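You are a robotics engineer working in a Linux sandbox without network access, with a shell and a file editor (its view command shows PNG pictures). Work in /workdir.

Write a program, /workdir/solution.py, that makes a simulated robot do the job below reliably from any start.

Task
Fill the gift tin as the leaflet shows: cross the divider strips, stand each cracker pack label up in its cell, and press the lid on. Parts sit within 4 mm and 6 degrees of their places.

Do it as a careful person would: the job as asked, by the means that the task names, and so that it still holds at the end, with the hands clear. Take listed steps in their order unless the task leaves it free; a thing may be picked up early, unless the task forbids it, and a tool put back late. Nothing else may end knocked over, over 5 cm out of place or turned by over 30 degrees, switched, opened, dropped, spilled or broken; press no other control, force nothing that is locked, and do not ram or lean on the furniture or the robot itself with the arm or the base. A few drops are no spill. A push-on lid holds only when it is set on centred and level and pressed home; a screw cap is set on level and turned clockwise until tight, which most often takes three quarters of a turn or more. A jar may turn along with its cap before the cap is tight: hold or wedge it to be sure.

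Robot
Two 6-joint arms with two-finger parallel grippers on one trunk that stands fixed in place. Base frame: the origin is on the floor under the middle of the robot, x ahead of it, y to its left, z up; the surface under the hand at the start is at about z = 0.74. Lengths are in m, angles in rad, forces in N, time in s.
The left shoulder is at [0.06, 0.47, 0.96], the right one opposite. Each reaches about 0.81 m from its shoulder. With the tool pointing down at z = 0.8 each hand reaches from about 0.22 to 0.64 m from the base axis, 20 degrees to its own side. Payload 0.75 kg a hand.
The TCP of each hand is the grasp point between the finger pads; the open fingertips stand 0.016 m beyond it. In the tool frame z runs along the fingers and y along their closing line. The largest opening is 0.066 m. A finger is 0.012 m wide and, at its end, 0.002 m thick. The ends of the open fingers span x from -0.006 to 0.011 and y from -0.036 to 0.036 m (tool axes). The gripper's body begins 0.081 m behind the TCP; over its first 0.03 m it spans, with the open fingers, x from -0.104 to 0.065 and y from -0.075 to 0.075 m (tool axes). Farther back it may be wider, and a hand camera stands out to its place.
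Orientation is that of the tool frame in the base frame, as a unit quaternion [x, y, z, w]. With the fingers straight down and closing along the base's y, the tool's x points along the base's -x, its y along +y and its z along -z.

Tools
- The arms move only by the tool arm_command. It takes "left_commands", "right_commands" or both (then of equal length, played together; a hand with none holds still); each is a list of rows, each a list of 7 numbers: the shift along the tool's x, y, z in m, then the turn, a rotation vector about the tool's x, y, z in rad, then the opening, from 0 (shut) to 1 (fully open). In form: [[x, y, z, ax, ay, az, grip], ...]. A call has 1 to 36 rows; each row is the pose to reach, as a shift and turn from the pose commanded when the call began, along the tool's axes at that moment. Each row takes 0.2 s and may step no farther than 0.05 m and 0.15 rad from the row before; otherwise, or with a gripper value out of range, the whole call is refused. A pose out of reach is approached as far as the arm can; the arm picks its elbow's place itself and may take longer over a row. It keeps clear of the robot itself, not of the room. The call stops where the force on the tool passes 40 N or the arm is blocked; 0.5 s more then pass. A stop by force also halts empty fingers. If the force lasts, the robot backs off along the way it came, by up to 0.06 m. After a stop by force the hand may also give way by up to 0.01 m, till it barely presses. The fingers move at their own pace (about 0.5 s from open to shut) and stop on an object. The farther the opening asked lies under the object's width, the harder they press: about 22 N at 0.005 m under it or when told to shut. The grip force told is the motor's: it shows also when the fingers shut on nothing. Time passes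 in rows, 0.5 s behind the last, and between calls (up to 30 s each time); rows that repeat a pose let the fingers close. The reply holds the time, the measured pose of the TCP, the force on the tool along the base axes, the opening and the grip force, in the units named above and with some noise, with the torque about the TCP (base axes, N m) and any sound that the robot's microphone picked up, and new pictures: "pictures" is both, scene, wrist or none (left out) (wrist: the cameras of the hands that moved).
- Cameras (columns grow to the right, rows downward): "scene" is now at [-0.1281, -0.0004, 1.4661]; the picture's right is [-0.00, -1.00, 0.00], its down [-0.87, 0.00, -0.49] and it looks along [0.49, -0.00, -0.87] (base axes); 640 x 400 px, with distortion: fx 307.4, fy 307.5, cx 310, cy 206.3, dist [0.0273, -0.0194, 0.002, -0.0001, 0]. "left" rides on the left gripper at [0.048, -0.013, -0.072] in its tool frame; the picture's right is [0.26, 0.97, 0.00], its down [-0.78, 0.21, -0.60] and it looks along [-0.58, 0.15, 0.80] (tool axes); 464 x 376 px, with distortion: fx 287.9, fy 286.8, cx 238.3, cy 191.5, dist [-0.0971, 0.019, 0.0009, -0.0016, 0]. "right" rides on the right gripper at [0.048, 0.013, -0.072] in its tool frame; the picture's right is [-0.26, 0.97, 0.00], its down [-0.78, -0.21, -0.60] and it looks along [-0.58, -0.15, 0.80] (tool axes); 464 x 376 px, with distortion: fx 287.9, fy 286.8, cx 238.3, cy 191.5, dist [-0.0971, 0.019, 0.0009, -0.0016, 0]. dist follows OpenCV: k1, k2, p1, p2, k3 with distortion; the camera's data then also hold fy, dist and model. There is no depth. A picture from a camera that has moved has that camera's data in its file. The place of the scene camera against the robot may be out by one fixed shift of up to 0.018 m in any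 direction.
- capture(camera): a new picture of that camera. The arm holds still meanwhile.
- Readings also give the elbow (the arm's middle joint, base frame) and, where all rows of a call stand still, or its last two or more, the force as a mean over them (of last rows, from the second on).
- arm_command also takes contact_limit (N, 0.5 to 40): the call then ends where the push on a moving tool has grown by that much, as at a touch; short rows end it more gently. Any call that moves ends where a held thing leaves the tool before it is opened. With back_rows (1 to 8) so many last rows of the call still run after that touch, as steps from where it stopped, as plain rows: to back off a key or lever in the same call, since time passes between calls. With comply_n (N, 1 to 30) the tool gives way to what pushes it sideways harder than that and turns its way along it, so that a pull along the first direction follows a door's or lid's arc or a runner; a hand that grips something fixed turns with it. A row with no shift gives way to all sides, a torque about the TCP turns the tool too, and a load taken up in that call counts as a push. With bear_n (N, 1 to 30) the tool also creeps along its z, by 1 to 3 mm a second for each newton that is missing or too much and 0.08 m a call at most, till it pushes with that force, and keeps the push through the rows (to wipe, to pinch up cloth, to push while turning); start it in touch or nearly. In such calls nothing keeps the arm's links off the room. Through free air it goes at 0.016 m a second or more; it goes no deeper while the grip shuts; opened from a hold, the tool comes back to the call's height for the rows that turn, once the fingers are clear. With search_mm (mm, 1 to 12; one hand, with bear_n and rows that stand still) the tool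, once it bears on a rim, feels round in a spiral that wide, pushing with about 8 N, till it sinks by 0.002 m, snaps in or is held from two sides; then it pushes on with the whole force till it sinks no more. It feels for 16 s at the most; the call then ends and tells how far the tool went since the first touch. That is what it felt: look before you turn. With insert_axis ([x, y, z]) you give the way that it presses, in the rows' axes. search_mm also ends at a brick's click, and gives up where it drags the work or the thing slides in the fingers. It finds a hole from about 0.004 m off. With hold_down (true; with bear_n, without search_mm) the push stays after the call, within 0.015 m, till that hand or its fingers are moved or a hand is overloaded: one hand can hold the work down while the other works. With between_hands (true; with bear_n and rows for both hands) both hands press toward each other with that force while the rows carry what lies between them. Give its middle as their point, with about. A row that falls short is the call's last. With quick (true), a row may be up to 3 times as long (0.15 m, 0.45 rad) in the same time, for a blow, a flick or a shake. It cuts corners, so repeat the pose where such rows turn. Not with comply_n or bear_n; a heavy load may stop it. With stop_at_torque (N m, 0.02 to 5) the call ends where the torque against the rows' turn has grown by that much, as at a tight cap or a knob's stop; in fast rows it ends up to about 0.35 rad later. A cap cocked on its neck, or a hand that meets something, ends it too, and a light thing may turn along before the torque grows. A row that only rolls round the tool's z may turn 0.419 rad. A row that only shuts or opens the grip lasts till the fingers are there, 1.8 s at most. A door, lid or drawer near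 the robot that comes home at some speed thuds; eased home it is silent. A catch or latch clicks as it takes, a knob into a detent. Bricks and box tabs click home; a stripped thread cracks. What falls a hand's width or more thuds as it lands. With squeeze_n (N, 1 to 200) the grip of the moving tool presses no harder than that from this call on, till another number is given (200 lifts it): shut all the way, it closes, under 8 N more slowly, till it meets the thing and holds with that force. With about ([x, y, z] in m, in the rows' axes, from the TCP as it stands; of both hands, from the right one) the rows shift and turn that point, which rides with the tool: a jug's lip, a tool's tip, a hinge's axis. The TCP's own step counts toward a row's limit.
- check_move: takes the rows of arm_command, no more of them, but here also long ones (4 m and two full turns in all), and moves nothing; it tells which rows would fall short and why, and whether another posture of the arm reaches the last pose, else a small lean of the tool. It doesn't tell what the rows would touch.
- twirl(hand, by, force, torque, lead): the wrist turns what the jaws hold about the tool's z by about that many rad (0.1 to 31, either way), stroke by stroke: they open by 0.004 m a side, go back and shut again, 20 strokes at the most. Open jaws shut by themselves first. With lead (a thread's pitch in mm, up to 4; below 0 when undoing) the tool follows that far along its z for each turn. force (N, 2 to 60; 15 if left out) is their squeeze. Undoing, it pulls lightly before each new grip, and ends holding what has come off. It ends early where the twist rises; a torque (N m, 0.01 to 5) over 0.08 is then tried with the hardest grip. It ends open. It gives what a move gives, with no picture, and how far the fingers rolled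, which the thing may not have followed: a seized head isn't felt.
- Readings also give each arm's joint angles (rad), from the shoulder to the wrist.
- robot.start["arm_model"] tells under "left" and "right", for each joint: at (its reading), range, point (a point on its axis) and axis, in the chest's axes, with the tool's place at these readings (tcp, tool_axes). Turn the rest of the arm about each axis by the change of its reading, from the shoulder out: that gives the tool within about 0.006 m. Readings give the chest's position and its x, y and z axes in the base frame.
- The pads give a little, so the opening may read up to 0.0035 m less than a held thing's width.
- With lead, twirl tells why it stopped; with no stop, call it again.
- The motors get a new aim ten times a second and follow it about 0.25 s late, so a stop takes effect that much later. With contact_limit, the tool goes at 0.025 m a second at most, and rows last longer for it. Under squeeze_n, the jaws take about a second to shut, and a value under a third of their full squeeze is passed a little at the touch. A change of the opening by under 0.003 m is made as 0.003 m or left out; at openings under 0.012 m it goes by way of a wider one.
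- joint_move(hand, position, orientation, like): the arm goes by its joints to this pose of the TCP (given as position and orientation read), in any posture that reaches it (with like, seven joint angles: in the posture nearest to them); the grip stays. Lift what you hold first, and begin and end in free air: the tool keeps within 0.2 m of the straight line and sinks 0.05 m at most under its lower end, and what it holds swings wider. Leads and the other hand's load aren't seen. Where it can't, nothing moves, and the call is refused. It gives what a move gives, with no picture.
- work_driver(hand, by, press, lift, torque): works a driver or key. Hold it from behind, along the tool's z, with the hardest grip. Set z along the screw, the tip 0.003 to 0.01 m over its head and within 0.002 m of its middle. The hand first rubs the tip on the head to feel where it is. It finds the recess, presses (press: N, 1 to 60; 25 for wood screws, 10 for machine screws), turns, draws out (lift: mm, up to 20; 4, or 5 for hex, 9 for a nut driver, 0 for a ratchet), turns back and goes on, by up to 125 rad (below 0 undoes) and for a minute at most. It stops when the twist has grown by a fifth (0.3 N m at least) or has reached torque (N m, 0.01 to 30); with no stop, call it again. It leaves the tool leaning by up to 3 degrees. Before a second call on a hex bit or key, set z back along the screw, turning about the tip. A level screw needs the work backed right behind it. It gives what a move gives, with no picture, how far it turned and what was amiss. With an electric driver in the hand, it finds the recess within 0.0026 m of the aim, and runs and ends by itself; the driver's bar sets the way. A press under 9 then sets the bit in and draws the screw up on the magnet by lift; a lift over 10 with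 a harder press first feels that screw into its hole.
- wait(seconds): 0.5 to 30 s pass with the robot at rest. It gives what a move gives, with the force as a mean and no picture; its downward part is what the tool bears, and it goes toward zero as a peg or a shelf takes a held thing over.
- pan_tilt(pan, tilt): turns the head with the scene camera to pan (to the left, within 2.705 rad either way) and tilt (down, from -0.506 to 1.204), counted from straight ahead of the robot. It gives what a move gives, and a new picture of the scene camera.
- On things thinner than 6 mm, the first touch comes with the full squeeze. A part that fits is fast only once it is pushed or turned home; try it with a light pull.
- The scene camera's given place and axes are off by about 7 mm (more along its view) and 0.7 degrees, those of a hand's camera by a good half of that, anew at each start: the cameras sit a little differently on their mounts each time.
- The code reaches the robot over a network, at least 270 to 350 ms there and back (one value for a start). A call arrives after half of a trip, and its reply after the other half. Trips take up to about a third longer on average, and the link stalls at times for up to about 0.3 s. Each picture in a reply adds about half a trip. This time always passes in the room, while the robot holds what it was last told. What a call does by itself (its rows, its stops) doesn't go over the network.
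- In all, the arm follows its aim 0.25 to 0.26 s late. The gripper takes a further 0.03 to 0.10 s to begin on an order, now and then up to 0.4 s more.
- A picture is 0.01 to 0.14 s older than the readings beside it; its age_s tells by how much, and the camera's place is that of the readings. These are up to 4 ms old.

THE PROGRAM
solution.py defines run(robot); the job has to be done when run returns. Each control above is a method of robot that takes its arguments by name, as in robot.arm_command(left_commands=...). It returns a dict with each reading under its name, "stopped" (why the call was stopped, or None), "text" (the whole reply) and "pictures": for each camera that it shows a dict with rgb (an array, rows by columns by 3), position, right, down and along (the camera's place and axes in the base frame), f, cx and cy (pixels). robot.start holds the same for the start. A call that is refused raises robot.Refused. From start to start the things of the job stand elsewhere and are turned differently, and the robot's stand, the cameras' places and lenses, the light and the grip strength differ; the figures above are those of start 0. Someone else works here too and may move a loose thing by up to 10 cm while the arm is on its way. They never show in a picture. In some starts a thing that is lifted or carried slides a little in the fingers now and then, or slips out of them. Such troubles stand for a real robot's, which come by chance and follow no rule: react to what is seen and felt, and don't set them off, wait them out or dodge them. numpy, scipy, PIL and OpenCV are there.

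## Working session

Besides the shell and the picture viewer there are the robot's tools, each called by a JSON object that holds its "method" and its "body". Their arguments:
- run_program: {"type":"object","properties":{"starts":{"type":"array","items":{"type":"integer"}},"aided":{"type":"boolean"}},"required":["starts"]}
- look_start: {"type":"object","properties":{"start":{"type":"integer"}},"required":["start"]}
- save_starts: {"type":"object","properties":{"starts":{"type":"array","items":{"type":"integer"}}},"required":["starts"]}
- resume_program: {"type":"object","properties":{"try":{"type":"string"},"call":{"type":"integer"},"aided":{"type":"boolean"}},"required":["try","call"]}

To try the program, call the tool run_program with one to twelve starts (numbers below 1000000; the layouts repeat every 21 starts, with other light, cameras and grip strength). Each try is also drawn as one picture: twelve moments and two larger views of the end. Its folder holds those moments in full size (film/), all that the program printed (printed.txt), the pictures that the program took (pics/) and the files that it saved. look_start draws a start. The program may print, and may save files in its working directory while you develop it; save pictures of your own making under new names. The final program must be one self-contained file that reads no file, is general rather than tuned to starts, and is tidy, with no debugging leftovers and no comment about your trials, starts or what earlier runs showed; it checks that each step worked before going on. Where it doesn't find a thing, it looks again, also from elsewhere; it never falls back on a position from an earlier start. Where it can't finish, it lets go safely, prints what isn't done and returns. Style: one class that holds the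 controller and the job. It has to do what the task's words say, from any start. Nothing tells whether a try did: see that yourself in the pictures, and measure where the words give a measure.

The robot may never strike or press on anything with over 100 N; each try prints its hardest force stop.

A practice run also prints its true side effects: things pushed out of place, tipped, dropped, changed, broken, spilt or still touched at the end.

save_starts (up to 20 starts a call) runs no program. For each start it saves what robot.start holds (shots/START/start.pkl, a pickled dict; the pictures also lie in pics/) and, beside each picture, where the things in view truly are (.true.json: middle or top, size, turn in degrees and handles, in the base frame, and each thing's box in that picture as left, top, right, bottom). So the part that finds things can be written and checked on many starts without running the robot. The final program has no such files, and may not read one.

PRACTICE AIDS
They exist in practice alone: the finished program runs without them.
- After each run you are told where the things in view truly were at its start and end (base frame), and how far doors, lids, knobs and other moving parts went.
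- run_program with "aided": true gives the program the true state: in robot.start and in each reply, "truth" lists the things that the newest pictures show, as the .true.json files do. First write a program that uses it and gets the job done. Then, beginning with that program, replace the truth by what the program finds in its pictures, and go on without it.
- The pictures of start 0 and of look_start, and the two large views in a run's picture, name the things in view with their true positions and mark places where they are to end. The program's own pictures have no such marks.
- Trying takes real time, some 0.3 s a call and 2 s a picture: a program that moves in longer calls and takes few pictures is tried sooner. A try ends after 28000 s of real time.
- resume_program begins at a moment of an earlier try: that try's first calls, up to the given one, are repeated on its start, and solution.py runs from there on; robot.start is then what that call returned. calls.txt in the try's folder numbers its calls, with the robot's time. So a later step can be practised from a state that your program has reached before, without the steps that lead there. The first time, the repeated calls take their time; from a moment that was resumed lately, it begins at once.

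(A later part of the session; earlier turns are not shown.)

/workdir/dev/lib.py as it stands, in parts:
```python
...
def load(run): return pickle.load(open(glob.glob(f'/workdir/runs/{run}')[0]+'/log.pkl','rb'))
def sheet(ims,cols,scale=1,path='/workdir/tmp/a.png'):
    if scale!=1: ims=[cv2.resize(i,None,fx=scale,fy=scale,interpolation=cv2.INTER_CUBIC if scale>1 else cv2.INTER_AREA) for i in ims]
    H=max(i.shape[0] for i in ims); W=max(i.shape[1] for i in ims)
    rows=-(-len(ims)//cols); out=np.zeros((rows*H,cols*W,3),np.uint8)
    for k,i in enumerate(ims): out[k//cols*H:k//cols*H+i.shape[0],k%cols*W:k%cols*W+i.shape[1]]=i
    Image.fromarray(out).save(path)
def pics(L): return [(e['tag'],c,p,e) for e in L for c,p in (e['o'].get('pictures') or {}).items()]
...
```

```bash
cd /workdir && cat src/c_models.py src/d_core.py
```

```text
# The things of the job.
TABLE = 0.74
TIN_OUTER, TIN_INNER, TIN_HEIGHT, TIN_FLOOR = 0.08875, 0.08675, 0.064, 0.004
LID_HALF, LID_HEIGHT, LID_BORDER = 0.093, 0.017, 0.078
QUARTERS = [frame(turn(Z, k * np.pi / 2)) for k in range(4)]
BRIGHT, WARM = np.array([0.5, 0.4, 0.1]), np.array([0.7, 0.3, -0.6])
FINGER = np.array([[15.28, 17.29, -20], [7.83, 2.46, 16], [6.5, 0, 16.5], [-2.17, 0, 16.5], [-18.38, 4.38, -30]]) / 1000
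SEAM = [0.08525, 0.0063]


def finger_edges(opening):
    """The outline of both fingers as their own camera sees it, in the tool frame."""
    found = []
    for side in (1, -1):
        p = (FINGER + [0, opening / 2, 0]) * [1, side, 1]
        found += [edge(p[1] + 0.06 * (p[0] - p[1]), p[0], X, BRIGHT, spacing=0.002),
                  edge(p[2] - 0.002 * X, p[3] + 0.002 * X, Z, BRIGHT, spacing=0.001),
                  edge(p[3] + 0.06 * (p[4] - p[3]), p[4], -X, BRIGHT, spacing=0.0025)]
    return np.vstack(found)


def finger_wedges(mount, opening):
    """For each finger, the planes through the camera that bound it."""
    wedges = []
    for side in (1, -1):
        p = carry(inv(mount), (FINGER + [0, opening / 2, 0]) * [1, side, 1])
        planes = np.cross(p[:-1], p[1:])
        wedges.append(planes / norm(planes, axis=1, keepdims=True) * np.sign(planes @ p.mean(0))[:, None])
    return wedges


def seen_over_rim(points, eye):
    crossing = points + (eye - points) * ((TIN_HEIGHT - points[:, 2:]) / (eye[2] - points[:, 2:]))
    return np.abs(crossing[:, :2]).max(1) < TIN_INNER - 0.003


def tin_edges(eye, floor=True):
    """The tin's edges that show from `eye`; its frame lies in the middle of its underside."""
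    found, end = [], 0.082
    for quarter in QUARTERS:
        def across(x, z, *kind, span=(-end, end)):
            return moved(quarter, edge([x, span[0], z], [x, span[1], z], *kind))
        if eye @ quarter[:3, 0] < TIN_INNER - 0.012:
            found.append(across((TIN_INNER + TIN_OUTER) / 2, TIN_HEIGHT, X, -BRIGHT, True))
        elif eye @ quarter[:3, 0] > TIN_OUTER + 0.012:
            found += [across(TIN_INNER, TIN_HEIGHT, -X, WARM), across(TIN_OUTER, 0.001, X, BRIGHT)]
        else:
            found.append(across(TIN_OUTER, TIN_HEIGHT * (eye @ quarter[:3, 0] < TIN_OUTER), X, BRIGHT))
        if floor:
            seam = np.vstack([across(*SEAM, X, -BRIGHT, True, span=span)
                              for span in ((-end, -0.038), (-0.021, 0.021), (0.038, end))])
            found.append(seam[seen_over_rim(seam[:, :3], eye)])
    return np.vstack(found)


def lid_edges(eye):
    """The lid's edges that show from `eye`; its frame lies in the middle of its top."""
    found = []
    for quarter in QUARTERS:
        drop = -LID_HEIGHT if eye @ quarter[:3, 0] > LID_HALF else 0
        found += [moved(quarter, edge([LID_BORDER, -0.076, 0], [LID_BORDER, 0.076, 0], X, WARM, True)),
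                  moved(quarter, edge([LID_HALF, -0.084, drop], [LID_HALF, 0.084, drop], X, BRIGHT, spacing=0.014))]
    return np.vstack(found)


STRIP_HALF, STRIP_HEIGHT, RACK_PITCH, RACK_TOP = 0.086, 0.034, 0.034, 0.042


def rack_edges(eye, strips=range(4)):
    """The top edges of the strips that stand in the rack; its frame lies on the table, x along the strips."""
    found = []
    for k in strips:
        y = (1.5 - k) * RACK_PITCH
        found.append(edge([-0.08, y, RACK_TOP], [0.08, y, RACK_TOP], Y, BRIGHT, True))
        for end in (-1, 1):
            found.append(edge([end * STRIP_HALF, y, 0.016], [end * STRIP_HALF, y, 0.036], -end * X, np.array([1.2, -0.6, 0.3])))
    return np.vstack(found)


# Where each unknown lies in the calibration filter's state.
SLOTS = {"left": slice(0, 15), "right": slice(15, 30), "scene": slice(30, 36),
         "tin": slice(36, 40), "rack": slice(40, 44), "lid": slice(44, 48)}
CLEAR_HEIGHT = 0.875


class GiftTinJob:
    """Controls both arms and the cameras, and does the job with them."""

    def __init__(self, robot):
        self.robot = robot
        self.reading = robot.start
        self.aim = {}
        self.opening = {hand: WIDEST for hand in HANDS}
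        lag = np.array([[0, 0, 2.2, 0], [0, -2.9, 3.5, 1.6], [0, -2.3, 3, 1], [0, -7, 2.5, 1],
                        [0, -4, 3, 1], [0, 0, 3, 0]]) / 1000
        doubt = np.array([[0.5, 0, 1, 0], [2, 0.4, 2, 0.3], [1, 0.4, 1.5, 0.2], [1, 2, 1, 1],
                          [1, 2, 1, 1], [1, 0, 1, 0]]) / 1000
        self.lag = {hand: lag.copy() for hand in HANDS}
        self.lag_spread = {hand: np.array([np.diag(row ** 2) for row in doubt]) for hand in HANDS}
        self.mount = {hand: camera_mount(hand) for hand in HANDS}
        self.mount_fits = {hand: [] for hand in HANDS}
        arm = [0.025, 0.012, 0.012, 0.04, 0.035, 0.035] + [0.004] * 6 + [0.003] * 3
        self.state = np.zeros(48)
        self.spread = np.diag(np.array(arm + arm + [0.012] * 6 + [0.001] * 12) ** 2)

    # The arms.

    def joints(self, hand):
        """The joint angles as read, refined by the finer reading of the tool's position."""
        q = np.delete(self.reading[hand + "_joint angles"], 2)
        slopes = jacobian(hand, q)[:3]
        miss = self.reading[hand + "_position"] - links(hand, q)[0][:3, 3]
        return q + slopes.T @ np.linalg.solve(slopes @ slopes.T + 0.04 * np.eye(3), miss)

    def arm_base(self, hand, state):
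        return shift(SHOULDER[hand]) @ twist(state[SLOTS[hand]][6:12]) @ shift(-SHOULDER[hand])

    def tool(self, hand, q=None, state=None):
        """Where the tool truly is at joint readings q, as far as the calibration tells."""
        state = self.state if state is None else state
        q = self.joints(hand) if q is None else q
        return self.arm_base(hand, state) @ links(hand, q + state[SLOTS[hand]][:6])[0]

    def solve(self, hand, pose, near=None, margin=0.0):
        """The joint readings at which the tool truly is at `pose`, or None."""
        q = joints_for(hand, inv(self.arm_base(hand, self.state)) @ pose, near)
        q = None if q is None else q - self.state[SLOTS[hand]][:6]
        return q if within_limits(q, margin) else None

    def lag_terms(self, hand, q, heading):
        torques = weight_torques(hand, q)
        return np.column_stack([np.ones(6), torques, heading, heading * np.abs(torques)])

    def lead(self, hand, q, heading):
        """The command that brings the soft joints to q against their weight and friction."""
        return q + (self.lag[hand] * self.lag_terms(hand, q, heading)).sum(1)

    def learn_lag(self, hand, aim, heading):
        q = self.joints(hand)
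        noises = np.array([1.2, 1.5, 3, 3, 3, 3]) / 1000
        for joint, terms in enumerate(self.lag_terms(hand, q, heading)):
            miss = aim[joint] - q[joint] - self.lag[hand][joint] @ terms
            if abs(heading[joint]) == 1 and abs(miss) < 0.015:
                spread = self.lag_spread[hand][joint] + np.diag([0.0003, 0, 0.0003, 0]) ** 2
                gain = spread @ terms / (terms @ spread @ terms + noises[joint] ** 2)
                self.lag[hand][joint] += gain * miss
                self.lag_spread[hand][joint] = spread - np.outer(gain, terms @ spread)

    def jump(self, hand, q):
        """Goes to q by the robot's own joint move, after which the commanded pose is known exactly."""
        aim = self.lead(hand, q, np.zeros(6))
        pose = links(hand, aim)[0]
        self.reading = self.robot.joint_move(
            hand=hand, position=pose[:3, 3].tolist(), like=np.insert(aim, 2, 0).tolist(),
            orientation=Rotation.from_matrix(pose[:3, :3]).as_quat().tolist())
        self.aim[hand] = aim

    def send(self, hand, aims, **options):
        """Commands these joint angles one after the other; tells whether all of them were run."""
        steps = [self.aim[hand]]
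        for aim in aims:
            step = untwist(inv(links(hand, steps[-1])[0]) @ links(hand, aim)[0])
            count = int(max(norm(step[:3]) / 0.04, norm(step[3:]) / 0.12)) + 1
            steps += list(np.linspace(steps[-1], aim, count + 1)[1:])
        steps = steps[1:]
        while steps:
            origin, rows = inv(links(hand, self.aim[hand])[0]), []
            while steps and len(rows) < 36 and (not rows or norm(rows[-1][3:6]) < 1.9):
                self.aim[hand] = steps.pop(0)
                rows.append([*untwist(origin @ links(hand, self.aim[hand])[0]).tolist(), self.opening[hand] / WIDEST])
            self.reading = self.robot.arm_command(**{hand + "_commands": rows}, **options)
            if self.reading["stopped"] or "out of reach" in self.reading["text"]:
                self.aim[hand] = self.joints(hand)
                return False
        return True

    def follow(self, hand, path, free=True, **options):
        """Takes the joints along `path`, leading each by its friction, and leaves them at rest."""
        path = np.vstack([self.joints(hand), path])
        headings = np.clip(np.gradient(path, axis=0) * len(path) / 0.002, -1, 1)
        aims = [self.lead(hand, q, heading) for q, heading in zip(path, headings)]
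        done = self.send(hand, aims + [aims[-1]] * 2 + [self.lead(hand, path[-1], np.zeros(6))], **options)
        if done and free:
            self.learn_lag(hand, aims[-1], headings[-1])
        return done

    def settle(self, hand, pose, tolerance):
        """Corrects the tool's pose until it lies within `tolerance` of `pose`."""
        for _ in range(4):
            miss = untwist(inv(pose) @ self.tool(hand))
            if norm(miss[:2]) < tolerance and abs(miss[2]) < 1.5 * tolerance and norm(miss[3:]) < 14 * tolerance:
                break
            q = self.solve(hand, pose, self.joints(hand))
            if q is None or not self.follow(hand, np.linspace(self.joints(hand), q, 4)[1:]):
                return False
        return True

    def glide(self, hand, pose, step=0.012, tolerance=None, free=True):
        """Moves the tool in a straight line to `pose`, by `step` a row."""
        start, path = self.tool(hand), [self.joints(hand)]
        change = untwist(inv(start) @ pose)
        for share in eased(max(norm(change[:3]), 0.2 * norm(change[3:])) / step):
            path.append(self.solve(hand, start @ twist(change * share), path[-1]))
            if path[-1] is None:
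                return False
        return self.follow(hand, path[1:], free) and (tolerance is None or self.settle(hand, pose, tolerance))

    def swing(self, hand, q):
        """Goes to q along a straight line of the joints, arched so that the tool stays high."""
        start = self.joints(hand)
        span = np.abs(q - start)
        shares = eased(max(span[3:].max() / 0.11, span[:3].max() / 0.06))
        floor = min(CLEAR_HEIGHT, self.tool(hand)[2, 3], self.tool(hand, q)[2, 3]) - 0.003
        for arch in np.arange(0, 0.5, 0.04):
            path = start + np.outer(shares, q - start) - arch * np.outer(np.sin(np.pi * shares), np.eye(6)[1])
            if min(self.tool(hand, step)[2, 3] for step in path) >= floor:
                break
        return self.follow(hand, path)

    def squeeze(self, hand, opening, force=200):
        self.opening[hand] = opening
        self.send(hand, [self.aim[hand]] * (3 if force == 200 else 7), squeeze_n=force)
        return self.reading[hand + "_opening"]

    def parking(self, hand):
        return joints_for(hand, frame(axes(-Z, Y), [0.3, -0.47 * SIDE[hand], 1.05]))

    # The cameras and their calibration.

    def picture(self, camera):
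        self.reading = {**self.reading, **self.robot.capture(camera=camera)}
        return self.view(camera, self.reading)

    def view(self, camera, reading):
        view = view_of(reading["pictures"][camera])
        view.camera = camera
        if camera in HANDS:
            view.q, opening = self.joints(camera), reading[camera + "_opening"]
            if opening > WIDEST - 0.002 and len(self.mount_fits[camera]) < 5:
                self.calibrate_mount(view, opening)
            view.fingers = finger_wedges(self.mount[camera], opening)
        return view

    def calibrate_mount(self, view, opening):
        """Finds how the camera sits on the gripper from the outline of the fingers."""
        built = camera_mount(view.camera)
        spread = adjoint(built) @ scatter(0.004, 0.005) @ adjoint(built).T
        fit = fit_model(view, inv(built), lambda eye: finger_edges(opening), spread)
        if fit and fit.share > 0.7:
            fits = self.mount_fits[view.camera]
            fits.append((fit.merit, untwist(inv(fit.pose @ built))))
            self.mount[view.camera] = built @ twist(max(fits, key=lambda entry: entry[0])[1])

    def camera(self, view, state=None):
        state = self.state if state is None else state
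        errors = state[SLOTS[view.camera]]
        if view.camera == "scene":
            return view.stated @ twist(errors)
        return self.tool(view.camera, view.q, state) @ frame(turn(errors[12:])) @ self.mount[view.camera]

    def place(self, thing, state=None):
        values = (self.state if state is None else state)[SLOTS[thing]]
        return upright(values[:3], values[3])

    def loosen(self, thing, position, yaw, pose=None):
        """Tells the filter that the thing may have moved by so much, or that it now lies about at `pose`."""
        slot = SLOTS[thing]
        if pose is not None:
            self.state[slot] = [*pose[:3, 3], yaw_of(pose)]
            self.spread[slot, :] = self.spread[:, slot] = 0
        self.spread[slot, slot] += np.diag([position, position, 0 if pose is None else 0.0004, yaw]) ** 2

    def expected(self, view, thing, state):
        """The thing's pose as the camera should see it, and how that depends on the filter's state."""
        pose = inv(self.camera(view, state)) @ self.place(thing, state)
        slopes = np.zeros((6, len(state)))
        for index in np.r_[SLOTS[view.camera], SLOTS[thing]]:
            other = state + 1e-5 * np.eye(len(state))[index]
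            slopes[:, index] = untwist(inv(self.camera(view, other) @ pose) @ self.place(thing, other)) / 1e-5
        return pose, slopes

    def see(self, view, thing, model, share=0.6):
        """Fits the thing's edges in the picture and corrects its place and the calibration by that."""
        guess, slopes = self.expected(view, thing, self.state)
        lever = adjoint(inv(guess))
        play = lever @ scatter(0.0004, 0.002) @ lever.T
        leeway = scatter([0.003, 0.003, 0.0005], [0.002, 0.002, 0.02])
        fit = fit_model(view, guess, model, 1.5 * slopes @ self.spread @ slopes.T + 2 * play + leeway)
        if fit is None or fit.share < share or fit.hits.sum() < 20:
            return None
        noise = inv(fit.information / 6 + 10 * np.eye(6)) + play
        miss = untwist(inv(guess) @ fit.pose)
        if miss @ np.linalg.solve(slopes @ self.spread @ slopes.T + noise, miss) > 20:
            self.loosen(thing, 0.01, 0.05)
        state = self.state
        for _ in range(3):
            guess, slopes = self.expected(view, thing, state)
            gain = self.spread @ slopes.T @ inv(slopes @ self.spread @ slopes.T + noise)
            state = self.state + gain @ (untwist(inv(guess) @ fit.pose) + slopes @ (state - self.state))
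        self.state, self.spread = state, self.spread - gain @ slopes @ self.spread
        self.spread = (self.spread + self.spread.T) / 2
        return fit

    def viewpoint(self, hand, target, toward, distance, roll=None, avoid=()):
        """Joint angles at which the hand's camera looks at `target` from about the direction `toward`."""
        now, choices = self.joints(hand), []
        offset = inv(self.mount[hand] @ frame(turn(X, 0.1)))
        for azimuth in np.arange(0, 2 * np.pi, np.pi / 8):
            for slant in (0.05, 0.3, 0.5, 0.7, 0.9, 1.05):
                side = turn(Z, azimuth) @ turn(Y, slant) @ Z
                for reach in distance * np.array([1, 1.25, 1.6]):
                    cost = 3 * norm(side - unit(toward)) + 2 * (reach / distance - 1)
                    choices += [(cost, side, reach)]
        best = (np.inf, None)
        for cost, side, reach in sorted(choices, key=lambda choice: choice[0]):
            if cost > best[0]:
                break
            for spin in np.arange(0, 2 * np.pi, np.pi / 8):
                pose = frame(axes(-side, turn(Z, spin) @ Y), target + side * reach) @ offset
                q = self.solve(hand, pose, margin=0.06)
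                if q is None or q[4] < 0.25 or abs(q[3]) > 1.3 or pose[2, 2] > -0.35:
                    continue
                body = carry(pose, hand_points(WIDEST))
                if body[:, 2].min() < CLEAR_HEIGHT - 0.01 or (
                        len(avoid) and norm(body[:, None] - avoid, axis=2).min() < 0.05):
                    continue
                total = cost + 0.3 * abs(q[3]) + 0.25 * abs(q[5] - (now[5] if roll is None else roll))
                best = min(best, (total, q), key=lambda entry: entry[0])
        return best[1]
```

```bash
cd /workdir && cat dev/spy.py dev/e7.py dev/e8.py dev/lib.py dev/v.py
```

```text
import pickle, traceback
np.set_printoptions(linewidth=200,suppress=True,precision=1)
class Spy:
    def __init__(s,r):
        s.r=r; s.start=r.start; s.Refused=r.Refused; s.log=[dict(tag='start',o=r.start)]; s.tag=''; s.job=None; s.truth={}; s.np=0; s.note(r.start)
    def note(s,o):
        s.np+=len(o.get('pictures') or {})
        if o.get('truth'): s.truth=o['truth']
    def __getattr__(s,n):
        def f(**k):
            o=getattr(s.r,n)(**k); j=s.job; s.note(o)
            e=dict(tag=s.tag,call=n,o={**s.log[-1]['o'],'pictures':None,**o},k={a:(v if not a.endswith('commands') else v[-1]) for a,v in k.items()})
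            if o.get('pictures') and j: e['job']=pickle.dumps({a:v for a,v in j.__dict__.items() if a not in('robot','reading')})
            s.log.append(e)
            if o.get('stopped') or 'out of reach' in o['text']: print('!!',len(s.log)-1,s.tag,o['stopped'],[l for l in o['text'].split('\n') if ':' not in l or 'reach' in l or 'sound' in l][:3])
            elif 'sound' in o['text'] or 'heard' in o['text']: print('..',len(s.log)-1,s.tag,[l for l in o['text'].split('\n') if 'sound' in l or 'heard' in l])
            return o
        return f
def run(robot):
    spy=Spy(robot); job=GiftTinJob(spy); spy.job=job
    try: experiment(job,spy)
    except Exception: print('\n'.join(l for l in traceback.format_exc().split('\n') if '^^' not in l)[-700:])
    finally:
        pickle.dump(spy.log,open('log.pkl','wb')); print('calls',len(spy.log),'pics',spy.np)
def truth(spy,name): return [t for t in spy.truth if name in t['name']]
def seed_truth(job,spy):
    for k,n,z in (('tin','gift',TABLE),('lid','tin lid',.803)):
        t=truth(spy,n)[0]; job.loosen(k,.01,.04,upright([*t['centre'][:2],z],wrap(np.radians(t['yaw']),np.pi/2)))
    t=truth(spy,'divider'); job.loosen('rack',.01,.04,upright([*np.mean([x['centre'] for x in t],0)[:2],TABLE],np.radians(t[0]['yaw'])))
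def begin(job,spy):
    for h in HANDS: job.view(h,job.reading)
    for h in HANDS: job.jump(h,job.parking(h))
    job.reading=spy.pan_tilt(pan=0,tilt=1.0); seed_truth(job,spy); v=job.view('scene',job.reading)
    for k,m in (('tin',tin_edges),('lid',lid_edges),('rack',rack_edges)):
        f=job.see(v,k,m,.3); print('scene',k,f and round(f.share,2))
    for h in HANDS:
        c=job.place('tin')[:3,3]+.03*Z; back=unit((SHOULDER[h]-c)*[1,1,0])
        for tw,roll in ((Z+.2*back,1.2),(Z+back,-1.2)):
            job.swing(h,job.viewpoint(h,c,tw,.23,roll)); f=job.see(job.picture(h),'tin',tin_edges)
            print(h,f and round(f.share,2),end=' ')
        job.swing(h,job.parking(h))
def miss(job,h,T): return untwist(inv(T)@job.tool(h))*1000
def experiment(job,spy):
    begin(job,spy); h='right'
    left=list(range(4))
    for k in range(4):
        spy.tag=f'rack{k}'
        lean=frame(turn(Y,.1))
        def grasp(): return job.place('rack')@shift([0,(1.5-k)*RACK_PITCH,RACK_TOP-.012])@frame(axes(-Z,Y))@lean@shift(-.016*Z)
        job.opening[h]=WIDEST
        job.swing(h,job.solve(h,shift([-.03,0,.11])@grasp()))
        f=job.see(job.picture(h),'rack',lambda e:rack_edges(e,left)); print('rack',f and round(f.share,2))
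        job.opening[h]=.024; G=grasp()
        job.glide(h,shift(.025*Z)@G,tolerance=.001); print('above',miss(job,h,G))
        job.glide(h,G,.005,tolerance=.001); print('at',miss(job,h,G))
        S=job.place('rack')@shift([0,(1.5-k)*RACK_PITCH,RACK_TOP]); held=inv(job.tool(h))@S
        print('grip',job.squeeze(h,0),job.reading['right_grasp_force'],miss(job,h,G)); left.remove(k); job.loosen('rack',.002,.01)
        job.glide(h,shift(.02*Z)@G,.005); job.glide(h,shift(.09*Z)@G)
        spy.tag=f'hover{k}'
        def seat(): return job.place('tin')@frame(turn(Z,np.pi/2*(k<2)))@shift([0,.0293*(1,-1)[k%2],TIN_FLOOR+STRIP_HEIGHT])@inv(held)
        job.swing(h,job.solve(h,shift(.09*Z)@seat())); job.glide(h,shift(.068*Z)@seat(),tolerance=.001)
        if k==0:
            c=job.place('tin')[:3,3]+.06*Z; job.swing('left',job.viewpoint('left',c,[-.6,.6,1],.27,avoid=carry(job.tool(h),hand_points(.02))))
        f=job.see(job.picture('left'),'tin',tin_edges,.4); g=job.see(job.picture(h),'tin',tin_edges,.4); print('tin',f and round(f.share,2),g and round(g.share,2))
        job.settle(h,shift(.068*Z)@seat(),.0008); print('hover',miss(job,h,shift(.068*Z)@seat()))
        for up in (.045,.02,.0):
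            job.glide(h,shift(up*Z)@seat(),.003,free=False); print(up,miss(job,h,shift(up*Z)@seat()),job.reading['right_force'])
        job.picture('left')
        job.squeeze(h,.014); job.glide(h,shift(.03*Z)@job.tool(h),.006); job.opening[h]=WIDEST; job.glide(h,shift(.1*Z)@job.tool(h)); job.loosen('tin',.003,.02)
        f=job.see(job.picture(h),'tin',tin_edges,.4); print('after',f and round(f.share,2),[(t['centre'],t['yaw'],t['tilt']) for t in spy.truth if 'gift' in t['name'] or 'divid' in t['name']])
def miss(job,h,T): return untwist(inv(T)@job.tool(h))*1000
def lid_grip(k,flip,pitch=.3,depth=.007):
    z=np.array([-np.cos(pitch),0,-np.sin(pitch)]); n=np.array([-np.sin(pitch),0,np.cos(pitch)])
    corner=np.array([LID_HALF,0,-LID_HEIGHT]); a=(LID_HEIGHT*np.sin(pitch)+depth)/np.cos(pitch); gap=a*np.sin(pitch)+LID_HEIGHT*np.cos(pitch)
    return QUARTERS[k]@frame(axes(z,n*flip),corner+n*gap/2+z*(depth-.016))
def line(job,h,poses,q,n=8):
    out=[]
    for A,B in zip(poses,poses[1:]):
      d=untwist(inv(A)@B)
      for t in np.linspace(0,1,n):
        q=job.solve(h,A@twist(d*t),q)
        if q is None or abs(q[4])<.2 or (out and np.abs(q-out[-1]).max()>.7): return None
        out.append(q)
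    return out
def tilt(k,a,x=0):
    return QUARTERS[k]@shift([x,0,0])@frame(turn(Y,-a))@shift([-x,0,0])@inv(QUARTERS[k])
def experiment(job,spy):
    say=lambda *a: print(*a,[(t['centre'],t['yaw'],t['tilt']) for t in spy.truth if 'tin' in t['name']],job.reading['right_opening'])
    begin(job,spy); h='right'; spy.tag='lid'
    job.swing(h,job.viewpoint(h,job.place('lid')[:3,3],[-.2,0,1],.25,0)); f=job.see(job.picture(h),'lid',lid_edges)
    plans=[]; flip=1
    for k in range(4):
        for br in (0,1.6,-1.6,3):
            g=lid_grip(k,flip); G=job.place('lid')@g; q=job.solve(h,G,np.array([0,0,0,br,0,0])); g0=lid_grip(k,flip,0)
            if q is None or job.solve(h,shift(-.035*unit(G[:3,2]*[1,1,0])+.05*Z)@G,q) is None: continue
            for m in range(4):
                P=job.place('tin')@QUARTERS[m]@shift((TIN_HEIGHT+.003)*Z)@g0
                if P[1,2]<.6: continue
                L=line(job,h,[G,shift(.03*Z)@G,shift(.07*Z)@job.place('lid')@tilt(k,.08)@g0,shift(.06*Z)@P],q)
                if L: L=np.array(L); plans.append((min((L-LOWEST).min(),(HIGHEST-L).min(),np.abs(L[:,4]).min(),.5)-.1*np.abs(L[0]-L[-1]).sum(),k,m,q))
    plans.sort(key=lambda p:-p[0]); _,k,m,q=plans[0]; print('plan',k,m,q,len(plans)); g=lid_grip(k,flip)
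    G=job.place('lid')@g; back=-.035*unit(G[:3,2]*[1,1,0])
    q=job.solve(h,shift(back+.05*Z)@G,q); job.jump(h,q-[0,.35,0,0,0,0]); job.swing(h,q); spy.tag='pre'
    f=job.see(job.picture(h),'lid',lid_edges,.4); print('lid',f and f.share,(job.place('lid')@g-G)[:3,3]*1000); G=job.place('lid')@g
    job.opening[h]=.045; job.glide(h,shift(back*.5+.005*Z)@G,.008); job.glide(h,G,.004,.001)
    print('grip',job.squeeze(h,0),job.reading['right_grasp_force'],miss(job,h,G))
    g=lid_grip(k,flip,0); job.glide(h,shift(.03*Z)@G,.005); job.glide(h,shift(.07*Z)@job.place('lid')@tilt(k,.08)@g,.008); spy.tag='up'
    def inhand(v,g,S):
        guess=inv(job.camera(v))@job.tool(h)@inv(g); f=fit_model(v,guess,lid_edges,S); W=job.camera(v)@f.pose
        say('in hand',round(f.share,2),untwist(inv(guess)@f.pose)*1000,W[:3,3]*1000); return inv(W)@job.tool(h)
    g=inhand(job.picture('scene'),g,scatter(.006,.08))
    seat=lambda: job.place('tin')@QUARTERS[m]@shift((TIN_HEIGHT+.003)*Z)
    job.glide(h,shift(.06*Z)@seat()@tilt(k,.08)@g,.015); spy.tag='over'
    c=job.place('tin')[:3,3]+.07*Z; job.swing('left',job.viewpoint('left',c,[-.6,.8,1],.28,avoid=carry(job.tool(h),hand_points(.02))))
    out=lambda d: shift(QUARTERS[k][:3,0]*-d)
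    hook=lambda up,d,a=.12: shift(up*Z)@seat()@out(d)@tilt(k,a,-.09)@g
    g=inhand(job.picture('left'),g,scatter(.004,.04)); job.glide(h,hook(.022,.004),.005,.001)
    g=inhand(job.picture('left'),g,scatter(.002,.02)); job.settle(h,hook(.022,.004),.0006)
    for up,d in ((.004,.004),(.002,0)):
        job.glide(h,hook(up,d),.002,free=False); job.picture('left'); say(up,miss(job,h,hook(up,d)))
    spy.tag='release'; job.squeeze(h,.026); T=job.tool(h); back=-.03*unit(T[:3,2]*[1,1,0]); job.glide(h,shift(back+.002*Z)@T,.003); job.picture('left'); say('free')
    job.glide(h,shift(back+.1*Z)@T); job.jump(h,job.parking(h)); job.opening[h]=0; spy.tag='press'
    P=frame(axes(-Z+.1*Y,turn(Z,1.)@Y),seat()[:3,3]+.016*Z); job.swing(h,job.solve(h,shift(.05*Z)@P)); job.glide(h,shift(.016*Z)@P,.005)
    for n in (8,18,30):
        job.send(h,[job.aim[h]]*20,bear_n=n); job.picture('left'); say(n,miss(job,h,P),job.reading['right_force'])
    job.aim[h]=job.joints(h); job.glide(h,shift(.06*Z)@P); job.picture('left'); say('end')
import sys,pickle,glob,numpy as np,cv2
from PIL import Image
exec(compile(''.join(open(f).read() for f in sorted(glob.glob('/workdir/src/[a-y]*.py'))),'/workdir/solution.py','exec'))
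np.set_printoptions(linewidth=200,suppress=True,precision=2)
def load(run): return pickle.load(open(glob.glob(f'/workdir/runs/{run}')[0]+'/log.pkl','rb'))
def sheet(ims,cols,scale=1,path='/workdir/tmp/a.png'):
    if scale!=1: ims=[cv2.resize(i,None,fx=scale,fy=scale,interpolation=cv2.INTER_CUBIC if scale>1 else cv2.INTER_AREA) for i in ims]
    H=max(i.shape[0] for i in ims); W=max(i.shape[1] for i in ims)
    rows=-(-len(ims)//cols); out=np.zeros((rows*H,cols*W,3),np.uint8)
    for k,i in enumerate(ims): out[k//cols*H:k//cols*H+i.shape[0],k%cols*W:k%cols*W+i.shape[1]]=i
    Image.fromarray(out).save(path)
def pics(L): return [(e['tag'],c,p,e) for e in L for c,p in (e['o'].get('pictures') or {}).items()]
def draw(v,T,P,im=None,col=(255,0,0),sc=1,r=12):
    if im is None: im=cv2.resize(v.rgb.astype(np.uint8),None,fx=sc,fy=sc,interpolation=cv2.INTER_CUBIC)
    Q=carry(T,P); uv=project(v,Q)
    for (u,w),q in zip(uv,Q):
        if q[2]>0.005 and abs(u)<2000 and abs(w)<2000: cv2.circle(im,(int(((u+.5)*sc-.5)*16),int(((w+.5)*sc-.5)*16)),r,col,-1,cv2.LINE_AA,4)
    return im
def drawfit(v,f,sc=1,txt='',im=None):
    if f is None: return cv2.resize(v.rgb.astype(np.uint8),None,fx=sc,fy=sc)
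    im=draw(v,f.pose,f.edges[f.hits,:3],im,(0,255,0),sc); draw(v,f.pose,f.edges[~f.hits,:3],im,(255,0,0),sc); cv2.putText(im,txt,(3,12),0,.45,(255,0,0),1); return im
def readpose(o,h): return frame(Rotation.from_quat(o[h+'_orientation']).as_matrix(),o[h+'_position'])
def readq(o,h): return np.delete(o[h+'_joint angles'],2)
def calib(v,h,w):
    N=camera_mount(h); A=adjoint(N); S=A@np.diag(np.array([.004]*3+[.005]*3)**2)@A.T
    return fit_model(v,inv(N),lambda eye:finger_edges(w),S)

def rect(v,T,o,ex,ey,xs,ys,res=.2,grid=10,gain=1.1):
    x=np.arange(*xs,res); y=np.arange(*ys,res)[::-1]
    P=(np.array(o)+x[None,:,None]*np.array(ex)+y[:,None,None]*np.array(ey))/1000
    uv=project(v,carry(T,P)).astype(np.float32)
    im=np.clip(cv2.remap(v.rgb,uv[...,0],uv[...,1],cv2.INTER_CUBIC)*gain,0,255).astype(np.uint8)
    for g in range(int(np.ceil(xs[0]/grid))*grid,int(xs[1]),grid):
        u=int(round((g-xs[0])/res)); im[::6,u]=(255,0,0); cv2.putText(im,str(g),(u+1,10),0,.35,(0,0,255))
    for g in range(int(np.ceil(ys[0]/grid))*grid,int(ys[1]),grid):
        u=len(y)-1-int(round((g-ys[0])/res)); im[u,::6]=(255,0,0); cv2.putText(im,str(g),(0,u-1),0,.35,(0,0,255))
    return im

import json
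def truth_of(s):
    out=[]
    for k in (s,s+21,s-21):
      for c in ('scene','left','right'):
        try: T=json.load(open(f'/workdir/shots/{k}/pics/000_{c}.true.json'))['things']
        except FileNotFoundError: continue
        for t in T:
            if not any(u['name']==t['name'] and np.linalg.norm(np.subtract(u['centre'],t['centre']))<.01 for u in out): out.append(t)
    return out
def fake(s=0):
    return GiftTinJob(Record(start=pickle.load(open(f'/workdir/shots/{s}/start.pkl','rb'))))
def job_at(e):
    j=GiftTinJob(Record(start=e['o'])); j.__dict__.update(pickle.loads(e['job'])); return j
exec(open('/workdir/dev/lib.py').read())
P=pics(load(sys.argv[1])); idx=eval(sys.argv[2]) if len(sys.argv)>2 else range(len(P))
ims=[]
for i in idx:
    t,c,p,e=P[i]; im=p['rgb'].copy(); cv2.putText(im,f'{i} {t}',(3,12),0,0.4,(255,0,0),1); ims.append(im)
sheet(ims,int(sys.argv[3]) if len(sys.argv)>3 else 3,float(sys.argv[4]) if len(sys.argv)>4 else 1); print(len(P))
```

```bash
cd /workdir && cat tmp/lay.py tmp/l1.py; ls runs runs/017*; cat shots/5/pics/000_scene.true.json | head -c 3500; cat runs/017*/printed.txt
```

```text
import json,numpy as np,cv2
from PIL import Image
def truth(s):
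    T={}
    out=[]
    for c in ('scene','left','right'):
        for t in json.load(open(f'shots/{s}/pics/000_{c}.true.json')) if isinstance(json.load(open(f'shots/{s}/pics/000_{c}.true.json')),list) else json.load(open(f'shots/{s}/pics/000_{c}.true.json'))['things']:
            if not any(u['name']==t['name'] and np.linalg.norm(np.subtract(u['centre'],t['centre']))<.004 for u in out): out.append(t)
    return out
if __name__=='__main__':
    print(open('shots/0/pics/000_scene.true.json').read()[:1500].replace('\n','').replace('  ',''))
    ims=[]
    K=330
    for s in range(21):
        im=np.full((250,400,3),255,np.uint8); px=lambda x,y:(int((0.6-y)*K),int((0.85-x)*K))
        for sy in (.47,-.47):
            cv2.circle(im,px(.06,sy),int(.585*K),(200,200,200),1)
        cv2.line(im,px(.17,.6),px(.17,-.6),(0,0,0))
        tr=truth(s)
        if s+21<40: tr+=[t for t in truth(s+21) if not any(u['name']==t['name'] and np.linalg.norm(np.subtract(u['centre'],t['centre']))<.01 for u in tr)]
        for t in tr:
            n=t['name']; c=t['centre']
            if 'pack' in n: cv2.circle(im,px(*c[:2]),int(.0245*K),(255,100,150) if 'shr' in n else (0,160,0) if 'sea' in n else (130,70,20),-1)
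            else:
                a=np.radians(t['yaw']); R=np.array([[np.cos(a),-np.sin(a)],[np.sin(a),np.cos(a)]])
                P=np.array([[1,1],[1,-1],[-1,-1],[-1,1]])*np.array(t['size'][:2])/2@R.T+c[:2]
                cv2.polylines(im,[np.array([px(*p) for p in P])],True,(200,150,0) if 'gift' in n else (0,0,255) if 'lid' in n else (80,80,80),1)
        cv2.putText(im,str(s),(5,245),0,.5,(0,0,0)); im[:,-1]=0; im[-1]=0
        ims.append(im)
    ims+=[ims[0]*0]*3
    Image.fromarray(np.vstack([np.hstack(ims[i:i+4]) for i in range(0,24,4)])).save('tmp/a.png')
exec(open('dev/lib.py').read()); exec(open('dev/e8.py').read().split('def experiment')[0])
job=fake(); h='right'; tin=upright([.31,.03,TABLE],0)
for s in range(21):
    t=[t for t in truth_of(s) if 'tin lid' in t['name']][0]; W=upright([*t['centre'][:2],.803],wrap(np.radians(t['yaw']),np.pi/2)); out=[]
    for k in range(4):
        for br in (0,1.6,-1.6,3):
            g=lid_grip(k,1); G=W@g; q=job.solve(h,G,np.array([0,0,0,br,0,0]))
            if q is None: continue
            back=-.03*unit(G[:3,2]*[1,1,0])
            A=line(job,h,G,shift(back)@G,q,3); B=A and line(job,h,shift(back)@G,shift(back+.05*Z)@G,q,3)
            P=tin@QUARTERS[3]@shift((TIN_HEIGHT+.003)*Z)@lid_grip(0,1); L=line(job,h,shift(.04*Z)@G,shift(.03*Z)@P,q)
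            r=f"k{k} {np.round(q,1).tolist()} {'pre' if B else '---'} {'carry' if L else '---'}"
            if r not in out: out.append(r)
    print(s,t['centre'][:2],round(np.degrees(yaw_of(W))),out)
print([job.solve(h,P,np.array([0,0,0,br,0,0])) for br in (0,3)])
runs:
003_start2
004_start2
005_start2
006_start5
007_start1
007_start4
007_start6
008_start4
009_start4
010_start4
011_start13
011_start26
011_start5
012_start5
013_start5
014_start5
015_start5
016_start5
017_start5

runs/017_start5:
calls.txt
film
film.png
log.pkl
pics
printed.txt
solution.py
{"time_s": 0.0, "things": [{"name": "gift tin", "centre": [0.378, -0.005, 0.772], "size": [0.179, 0.179, 0.064], "yaw": -93.0, "tilt": 0, "foot_top_z": [0.74, 0.804], "box": [212, 225, 283, 300]}, {"name": "divider strip", "centre": [0.52, -0.135, 0.765], "size": [0.172, 0.034, 0.002], "yaw": 4.0, "tilt": 90, "foot_top_z": [0.748, 0.782], "box": [267, 198, 285, 238]}, {"name": "divider strip", "centre": [0.522, -0.169, 0.765], "size": [0.172, 0.034, 0.002], "yaw": 4.0, "tilt": 90, "foot_top_z": [0.748, 0.782], "box": [276, 195, 294, 234]}, {"name": "divider strip", "centre": [0.524, -0.203, 0.765], "size": [0.172, 0.034, 0.002], "yaw": 4.0, "tilt": 90, "foot_top_z": [0.748, 0.782], "box": [285, 192, 304, 231]}, {"name": "divider strip", "centre": [0.526, -0.237, 0.765], "size": [0.172, 0.034, 0.002], "yaw": 4.0, "tilt": 90, "foot_top_z": [0.748, 0.782], "box": [294, 190, 313, 227]}, {"name": "seaweed cracker pack", "centre": [0.597, -0.071, 0.767], "size": [0.049, 0.049, 0.054], "yaw": -61.0, "tilt": 0, "foot_top_z": [0.74, 0.794], "box": [245, 197, 261, 216]}, {"name": "soy cracker pack", "centre": [0.527, 0.188, 0.767], "size": [0.049, 0.049, 0.054], "yaw": 48.0, "tilt": 0, "foot_top_z": [0.74, 0.794], "box": [168, 232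, 189, 253]}, {"name": "soy cracker pack", "centre": [0.34, 0.201, 0.767], "size": [0.049, 0.049, 0.054], "yaw": 139.0, "tilt": 0, "foot_top_z": [0.74, 0.794], "box": [165, 283, 189, 308]}, {"name": "soy cracker pack", "centre": [0.433, 0.182, 0.767], "size": [0.049, 0.049, 0.054], "yaw": 23.0, "tilt": 0, "foot_top_z": [0.74, 0.794], "box": [171, 254, 193, 277]}, {"name": "seaweed cracker pack", "centre": [0.386, 0.294, 0.767], "size": [0.049, 0.049, 0.054], "yaw": -110.0, "tilt": 0, "foot_top_z": [0.74, 0.794], "box": [128, 281, 154, 305]}, {"name": "shrimp cracker pack", "centre": [0.52, 0.103, 0.767], "size": [0.049, 0.049, 0.054], "yaw": 107.0, "tilt": 0, "foot_top_z": [0.74, 0.794], "box": [196, 226, 215, 247]}, {"name": "seaweed cracker pack", "centre": [0.712, 0.239, 0.767], "size": [0.049, 0.049, 0.054], "yaw": 156.0, "tilt": 0, "foot_top_z": [0.74, 0.794], "box": [151, 199, 170, 217]}, {"name": "seaweed cracker pack", "centre": [0.648, 0.132, 0.767], "size": [0.049, 0.049, 0.054], "yaw": -179.0, "tilt": 0, "foot_top_z": [0.74, 0.794], "box": [184, 202, 203, 221]}, {"name": "soy cracker pack", "centre": [0.631, 0.282, 0.767], "size": [0.049, 0.049, 0.054], "yaw": 13.0, "tilt": 0, "foot_top_z": [0.74, 0.794], "box": [137, 218, 159, 238]}, {"name": "tin lid", "centre": [0.392, -0.387, 0.794], "size": [0.186, 0.186, 0.017], "yaw": -61.0, "tilt": 0, "foot_top_z": [0.786, 0.803], "box": [320, 189, 396, 252]}, {"name": "scorched heating bar", "centre": [0.53, 0.505, 0.758], "size": [0.26, 0.024, 0.012], "yaw": 0.0, "tilt": 0, "foot_top_z": [0.752, 0.764], "box": [52, 240, 81, 319]}]}scene tin 0.86
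scene lid 0.9
scene rack 0.98
left 0.97 left 0.98 right 1.0 right 0.76 plan 3 0 [-0.3  1.   1.3  0.7  1.9 -1.1] 4
lid 0.7011494252873564 [0.7 0.8 0.1]
grip 0.0189 33.2 [-0.   0.9 -0.7  0.4  0.7 -2.8]
in hand 0.96 [  1.3  -1.7  -3.  -12.1  16.3  -4.4] [ 396.1 -387.8  869.4] [([0.378, -0.005, 0.772], -93.0, 0), ([0.393, -0.389, 0.862], -61.0, 6)] 0.016
in hand 0.81 [-2.6  0.6  1.5 -5.2 -8.7  3. ] [385.2  -6.2 872.2] [([0.378, -0.005, 0.772], -93.0, 0), ([0.382, -0.007, 0.863], -94.0, 5)] 0.016
!! 31 over stopped in row 10 (right hand): the force on the tool passed its limit at 40 N (the readings are from after the stop); the commanded pose is now the measured one []
in hand 0.82 [ 0.1  0.2 -0.1 -0.4 -0.8 -0.3] [398.2  -1.6 874.2] [([0.378, -0.005, 0.772], -93.0, 0), ([0.394, -0.002, 0.865], -95.0, 4)] 0.016
!! 37 over stopped in row 23 (right hand): the force on the tool passed its limit at 40 N (the readings are from after the stop); the commanded pose is now the measured one []
0.004 [-11.7  49.8   2.5 -81.2 -10.8 -12.6] [([0.378, -0.005, 0.772], -93.0, 0), ([0.39, 0.006, 0.87], -94.0, 3)] 0.016
!! 39 over stopped in row 24 (right hand): the force on the tool passed its limit at 40 N (the readings are from after the stop); the commanded pose is now the measured one []
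0.002 [-11.7  53.2   5.3 -95.2 -13.6 -14.8] [([0.378, -0.005, 0.772], -93.0, 0), ([0.39, 0.005, 0.872], -94.0, 2)] 0.016
free [([0.378, -0.005, 0.772], -94.0, 0), ([0.397, 0.016, 0.811], -92.0, 7)] 0.0262
8 [ -5.8   0.7 -14.1   2.5 -22.8  -3.4] [-4.5, -5.8, 9.9] [([0.379, -0.004, 0.772], -94.0, 0), ([0.399, 0.019, 0.815], -92.0, 7)] 0.0
18 [-10.3   1.  -13.4   2.7 -42.3  -3.7] [-9.4, -13.2, 20.5] [([0.38, -0.001, 0.772], -94.0, 0), ([0.401, 0.023, 0.815], -92.0, 8)] 0.0
!! 52 press stopped in row 10 (right hand): the force on the tool passed its limit at 40 N (the readings are from after the stop); the commanded pose is now the measured one []
30 [-19.3   2.2 -13.4   5.8 -79.9  -6.7] [-4.1, -6.1, 0.6] [([0.386, 0.004, 0.772], -94.0, 0), ([0.408, 0.031, 0.815], -92.0, 8)] 0.0
end [([0.386, 0.004, 0.772], -94.0, 0), ([0.41, 0.032, 0.811], -92.0, 4)] 0.0
calls 56 pics 20
```

View /workdir/start0/pics/000_scene.png

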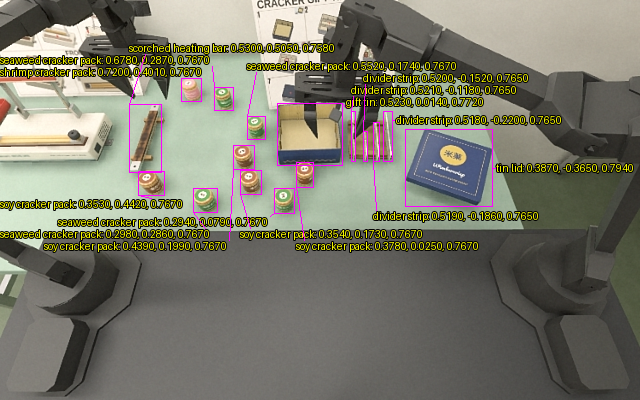

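```bash
cd /workdir && python3 tmp/lay.py >/dev/null
```

```text
(no output)
```

View /workdir/tmp/a.png

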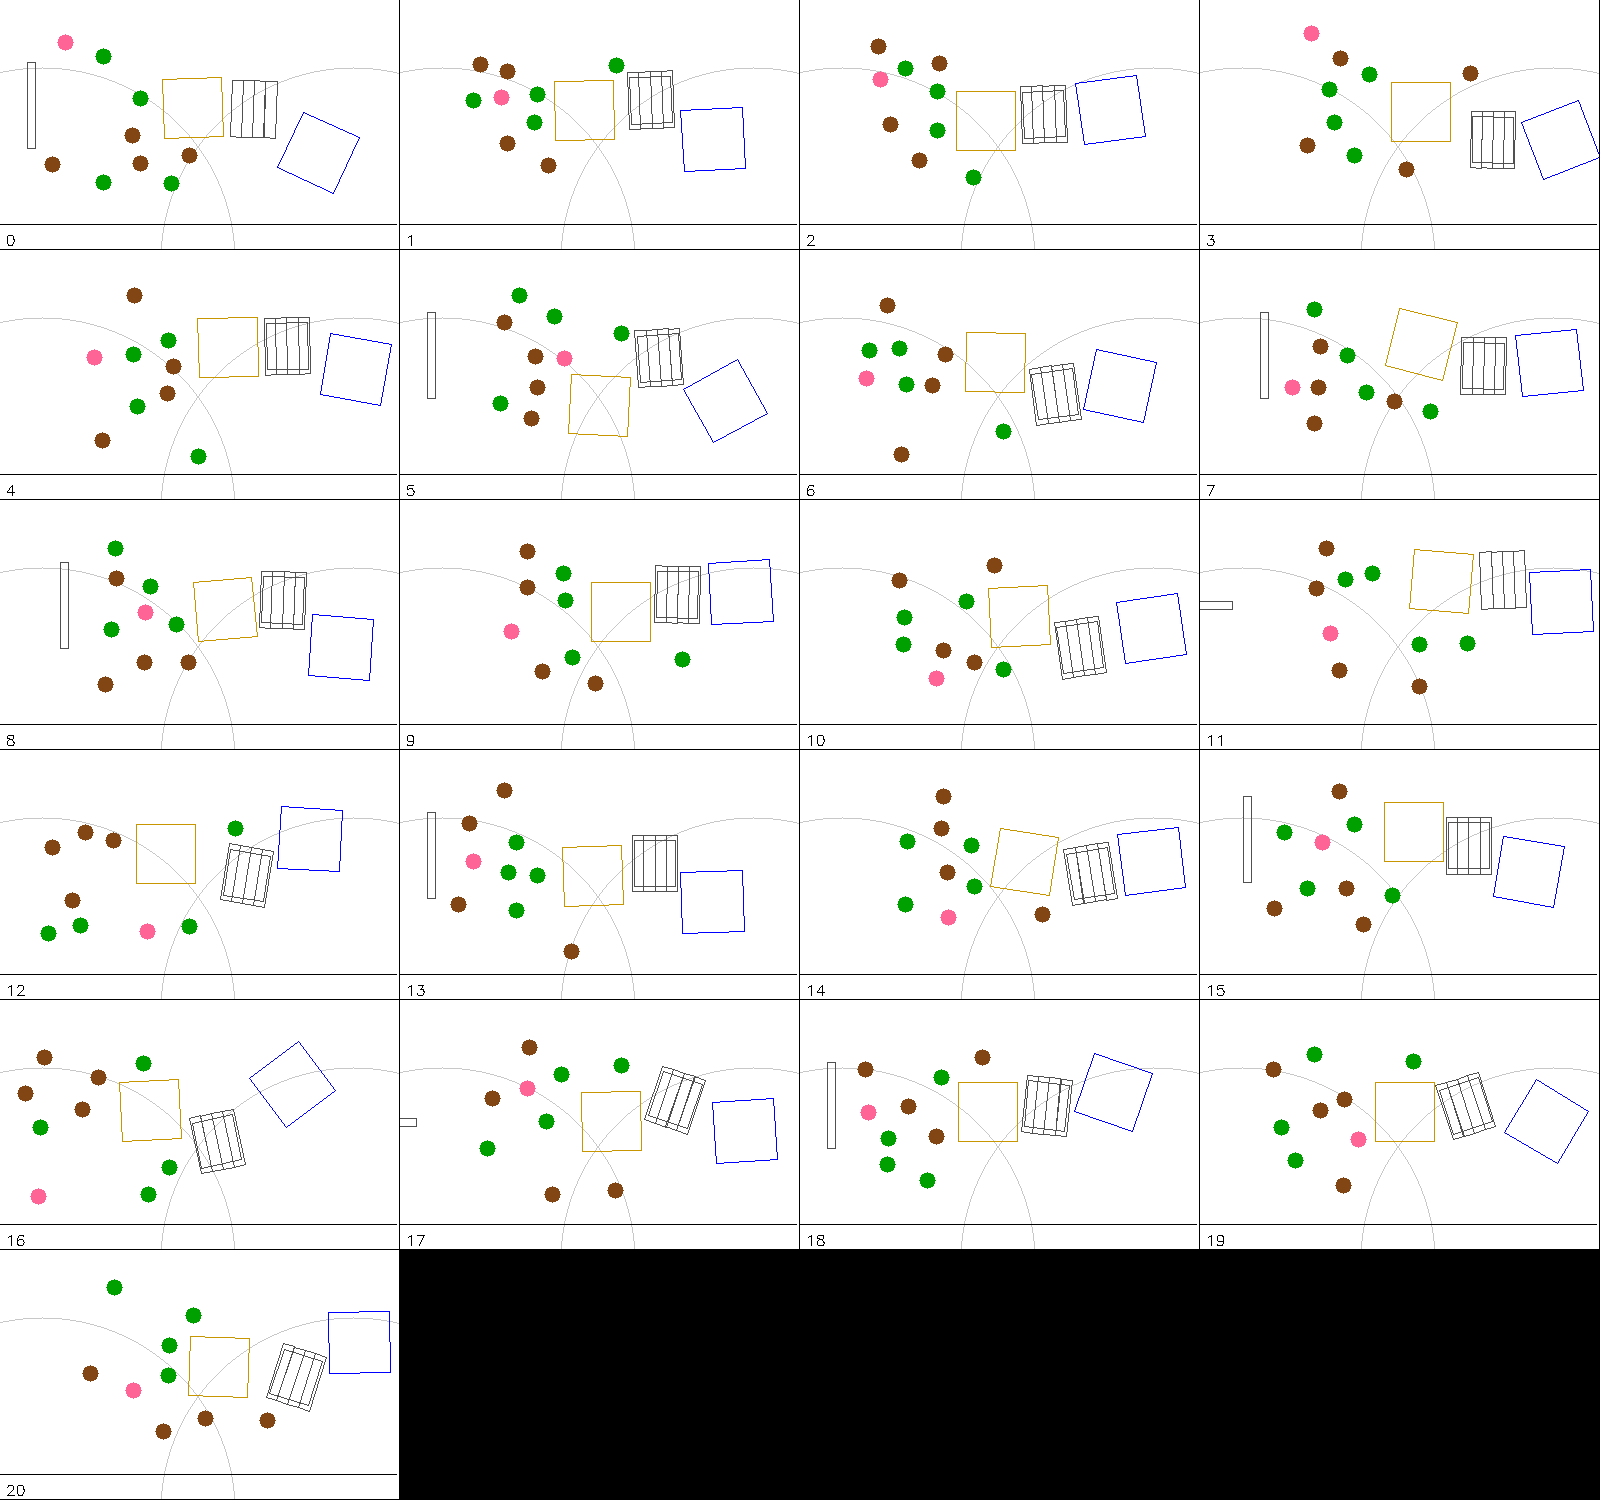

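```bash
cd /workdir && cat dev/e4.py | head -30; cat > tmp/p1.py <<'E'
exec(open('dev/lib.py').read())
ims=[]
for s in (0,3,8,12):
    o=pickle.load(open(f'shots/{s}/start.pkl','rb')); ims.append(o['pictures']['left']['rgb'])
P=pics(load('011_start13')); print(len(P))
ims+= [P[i][2]['rgb'] for i in (5,9)]
sheet(ims,3)
E
python3 tmp/p1.py
```

```text
def fk(h,q):
    s=1 if h=='right' else -1
    R1=Rz(s*q[0]); e=SH[h]+R1@Ry(q[1]+0.1974)@np.array([0,0,0.3059])
    R3=R1@Ry(q[1]+q[2]); w=e+0.3*R3[:,2]; R=R3@Rz(s*q[3])@Ry(q[4])@Rz(s*q[5])
    return w+0.2*R[:,2],R
def run(robot):
    s=Dev(robot)
    try: go(s)
    finally: s.save()
def go(s):
    h='right'
    s.move(h,[0.35,-0.1,0.95],DOWN)
    p,R=np.array([0.35,-0.05,0.93]),DOWN
    o=s.r.joint_move(hand=h,position=p.tolist(),orientation=Ro.from_matrix(R).as_quat().tolist()); s.cmd[h]=(p,R); s.rec("jm",o)
    q0=np.delete(ik(h,p,R)[0],2)
    def jm(q,n,tag,hold=0,**kw):
        p,R=fk(h,q); d=np.linalg.norm(p-s.cmd[h][0])
        o=s.move(h,p,R,step=max(d,1e-4)/n*1.001,turn=.14,hold=hold,tag='_'+tag,**kw)
        return np.r_[(s.pose(h)[0]-p)*1000,(q-np.delete(o[h+'_joint angles'],2))*1000]
    dq=np.array([1,1,-1,1,1,1])
    for n,hold,amp,kw in ((1,0,.025,{}),(1,3,.025,{}),(10,0,.025,{}),(10,3,.025,{}),(3,0,.025,dict(contact_limit=35))):
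        A=[];B=[]
        for k in range(7):
            A.append(jm(q0+amp*dq,n,'+',hold,**kw)); B.append(jm(q0-amp*dq,n,'-',hold,**kw))
        for X in (A,B): print(n,hold,kw,np.mean(X,0).round(1).tolist(),np.std(X,0).round(1).tolist())
40
```

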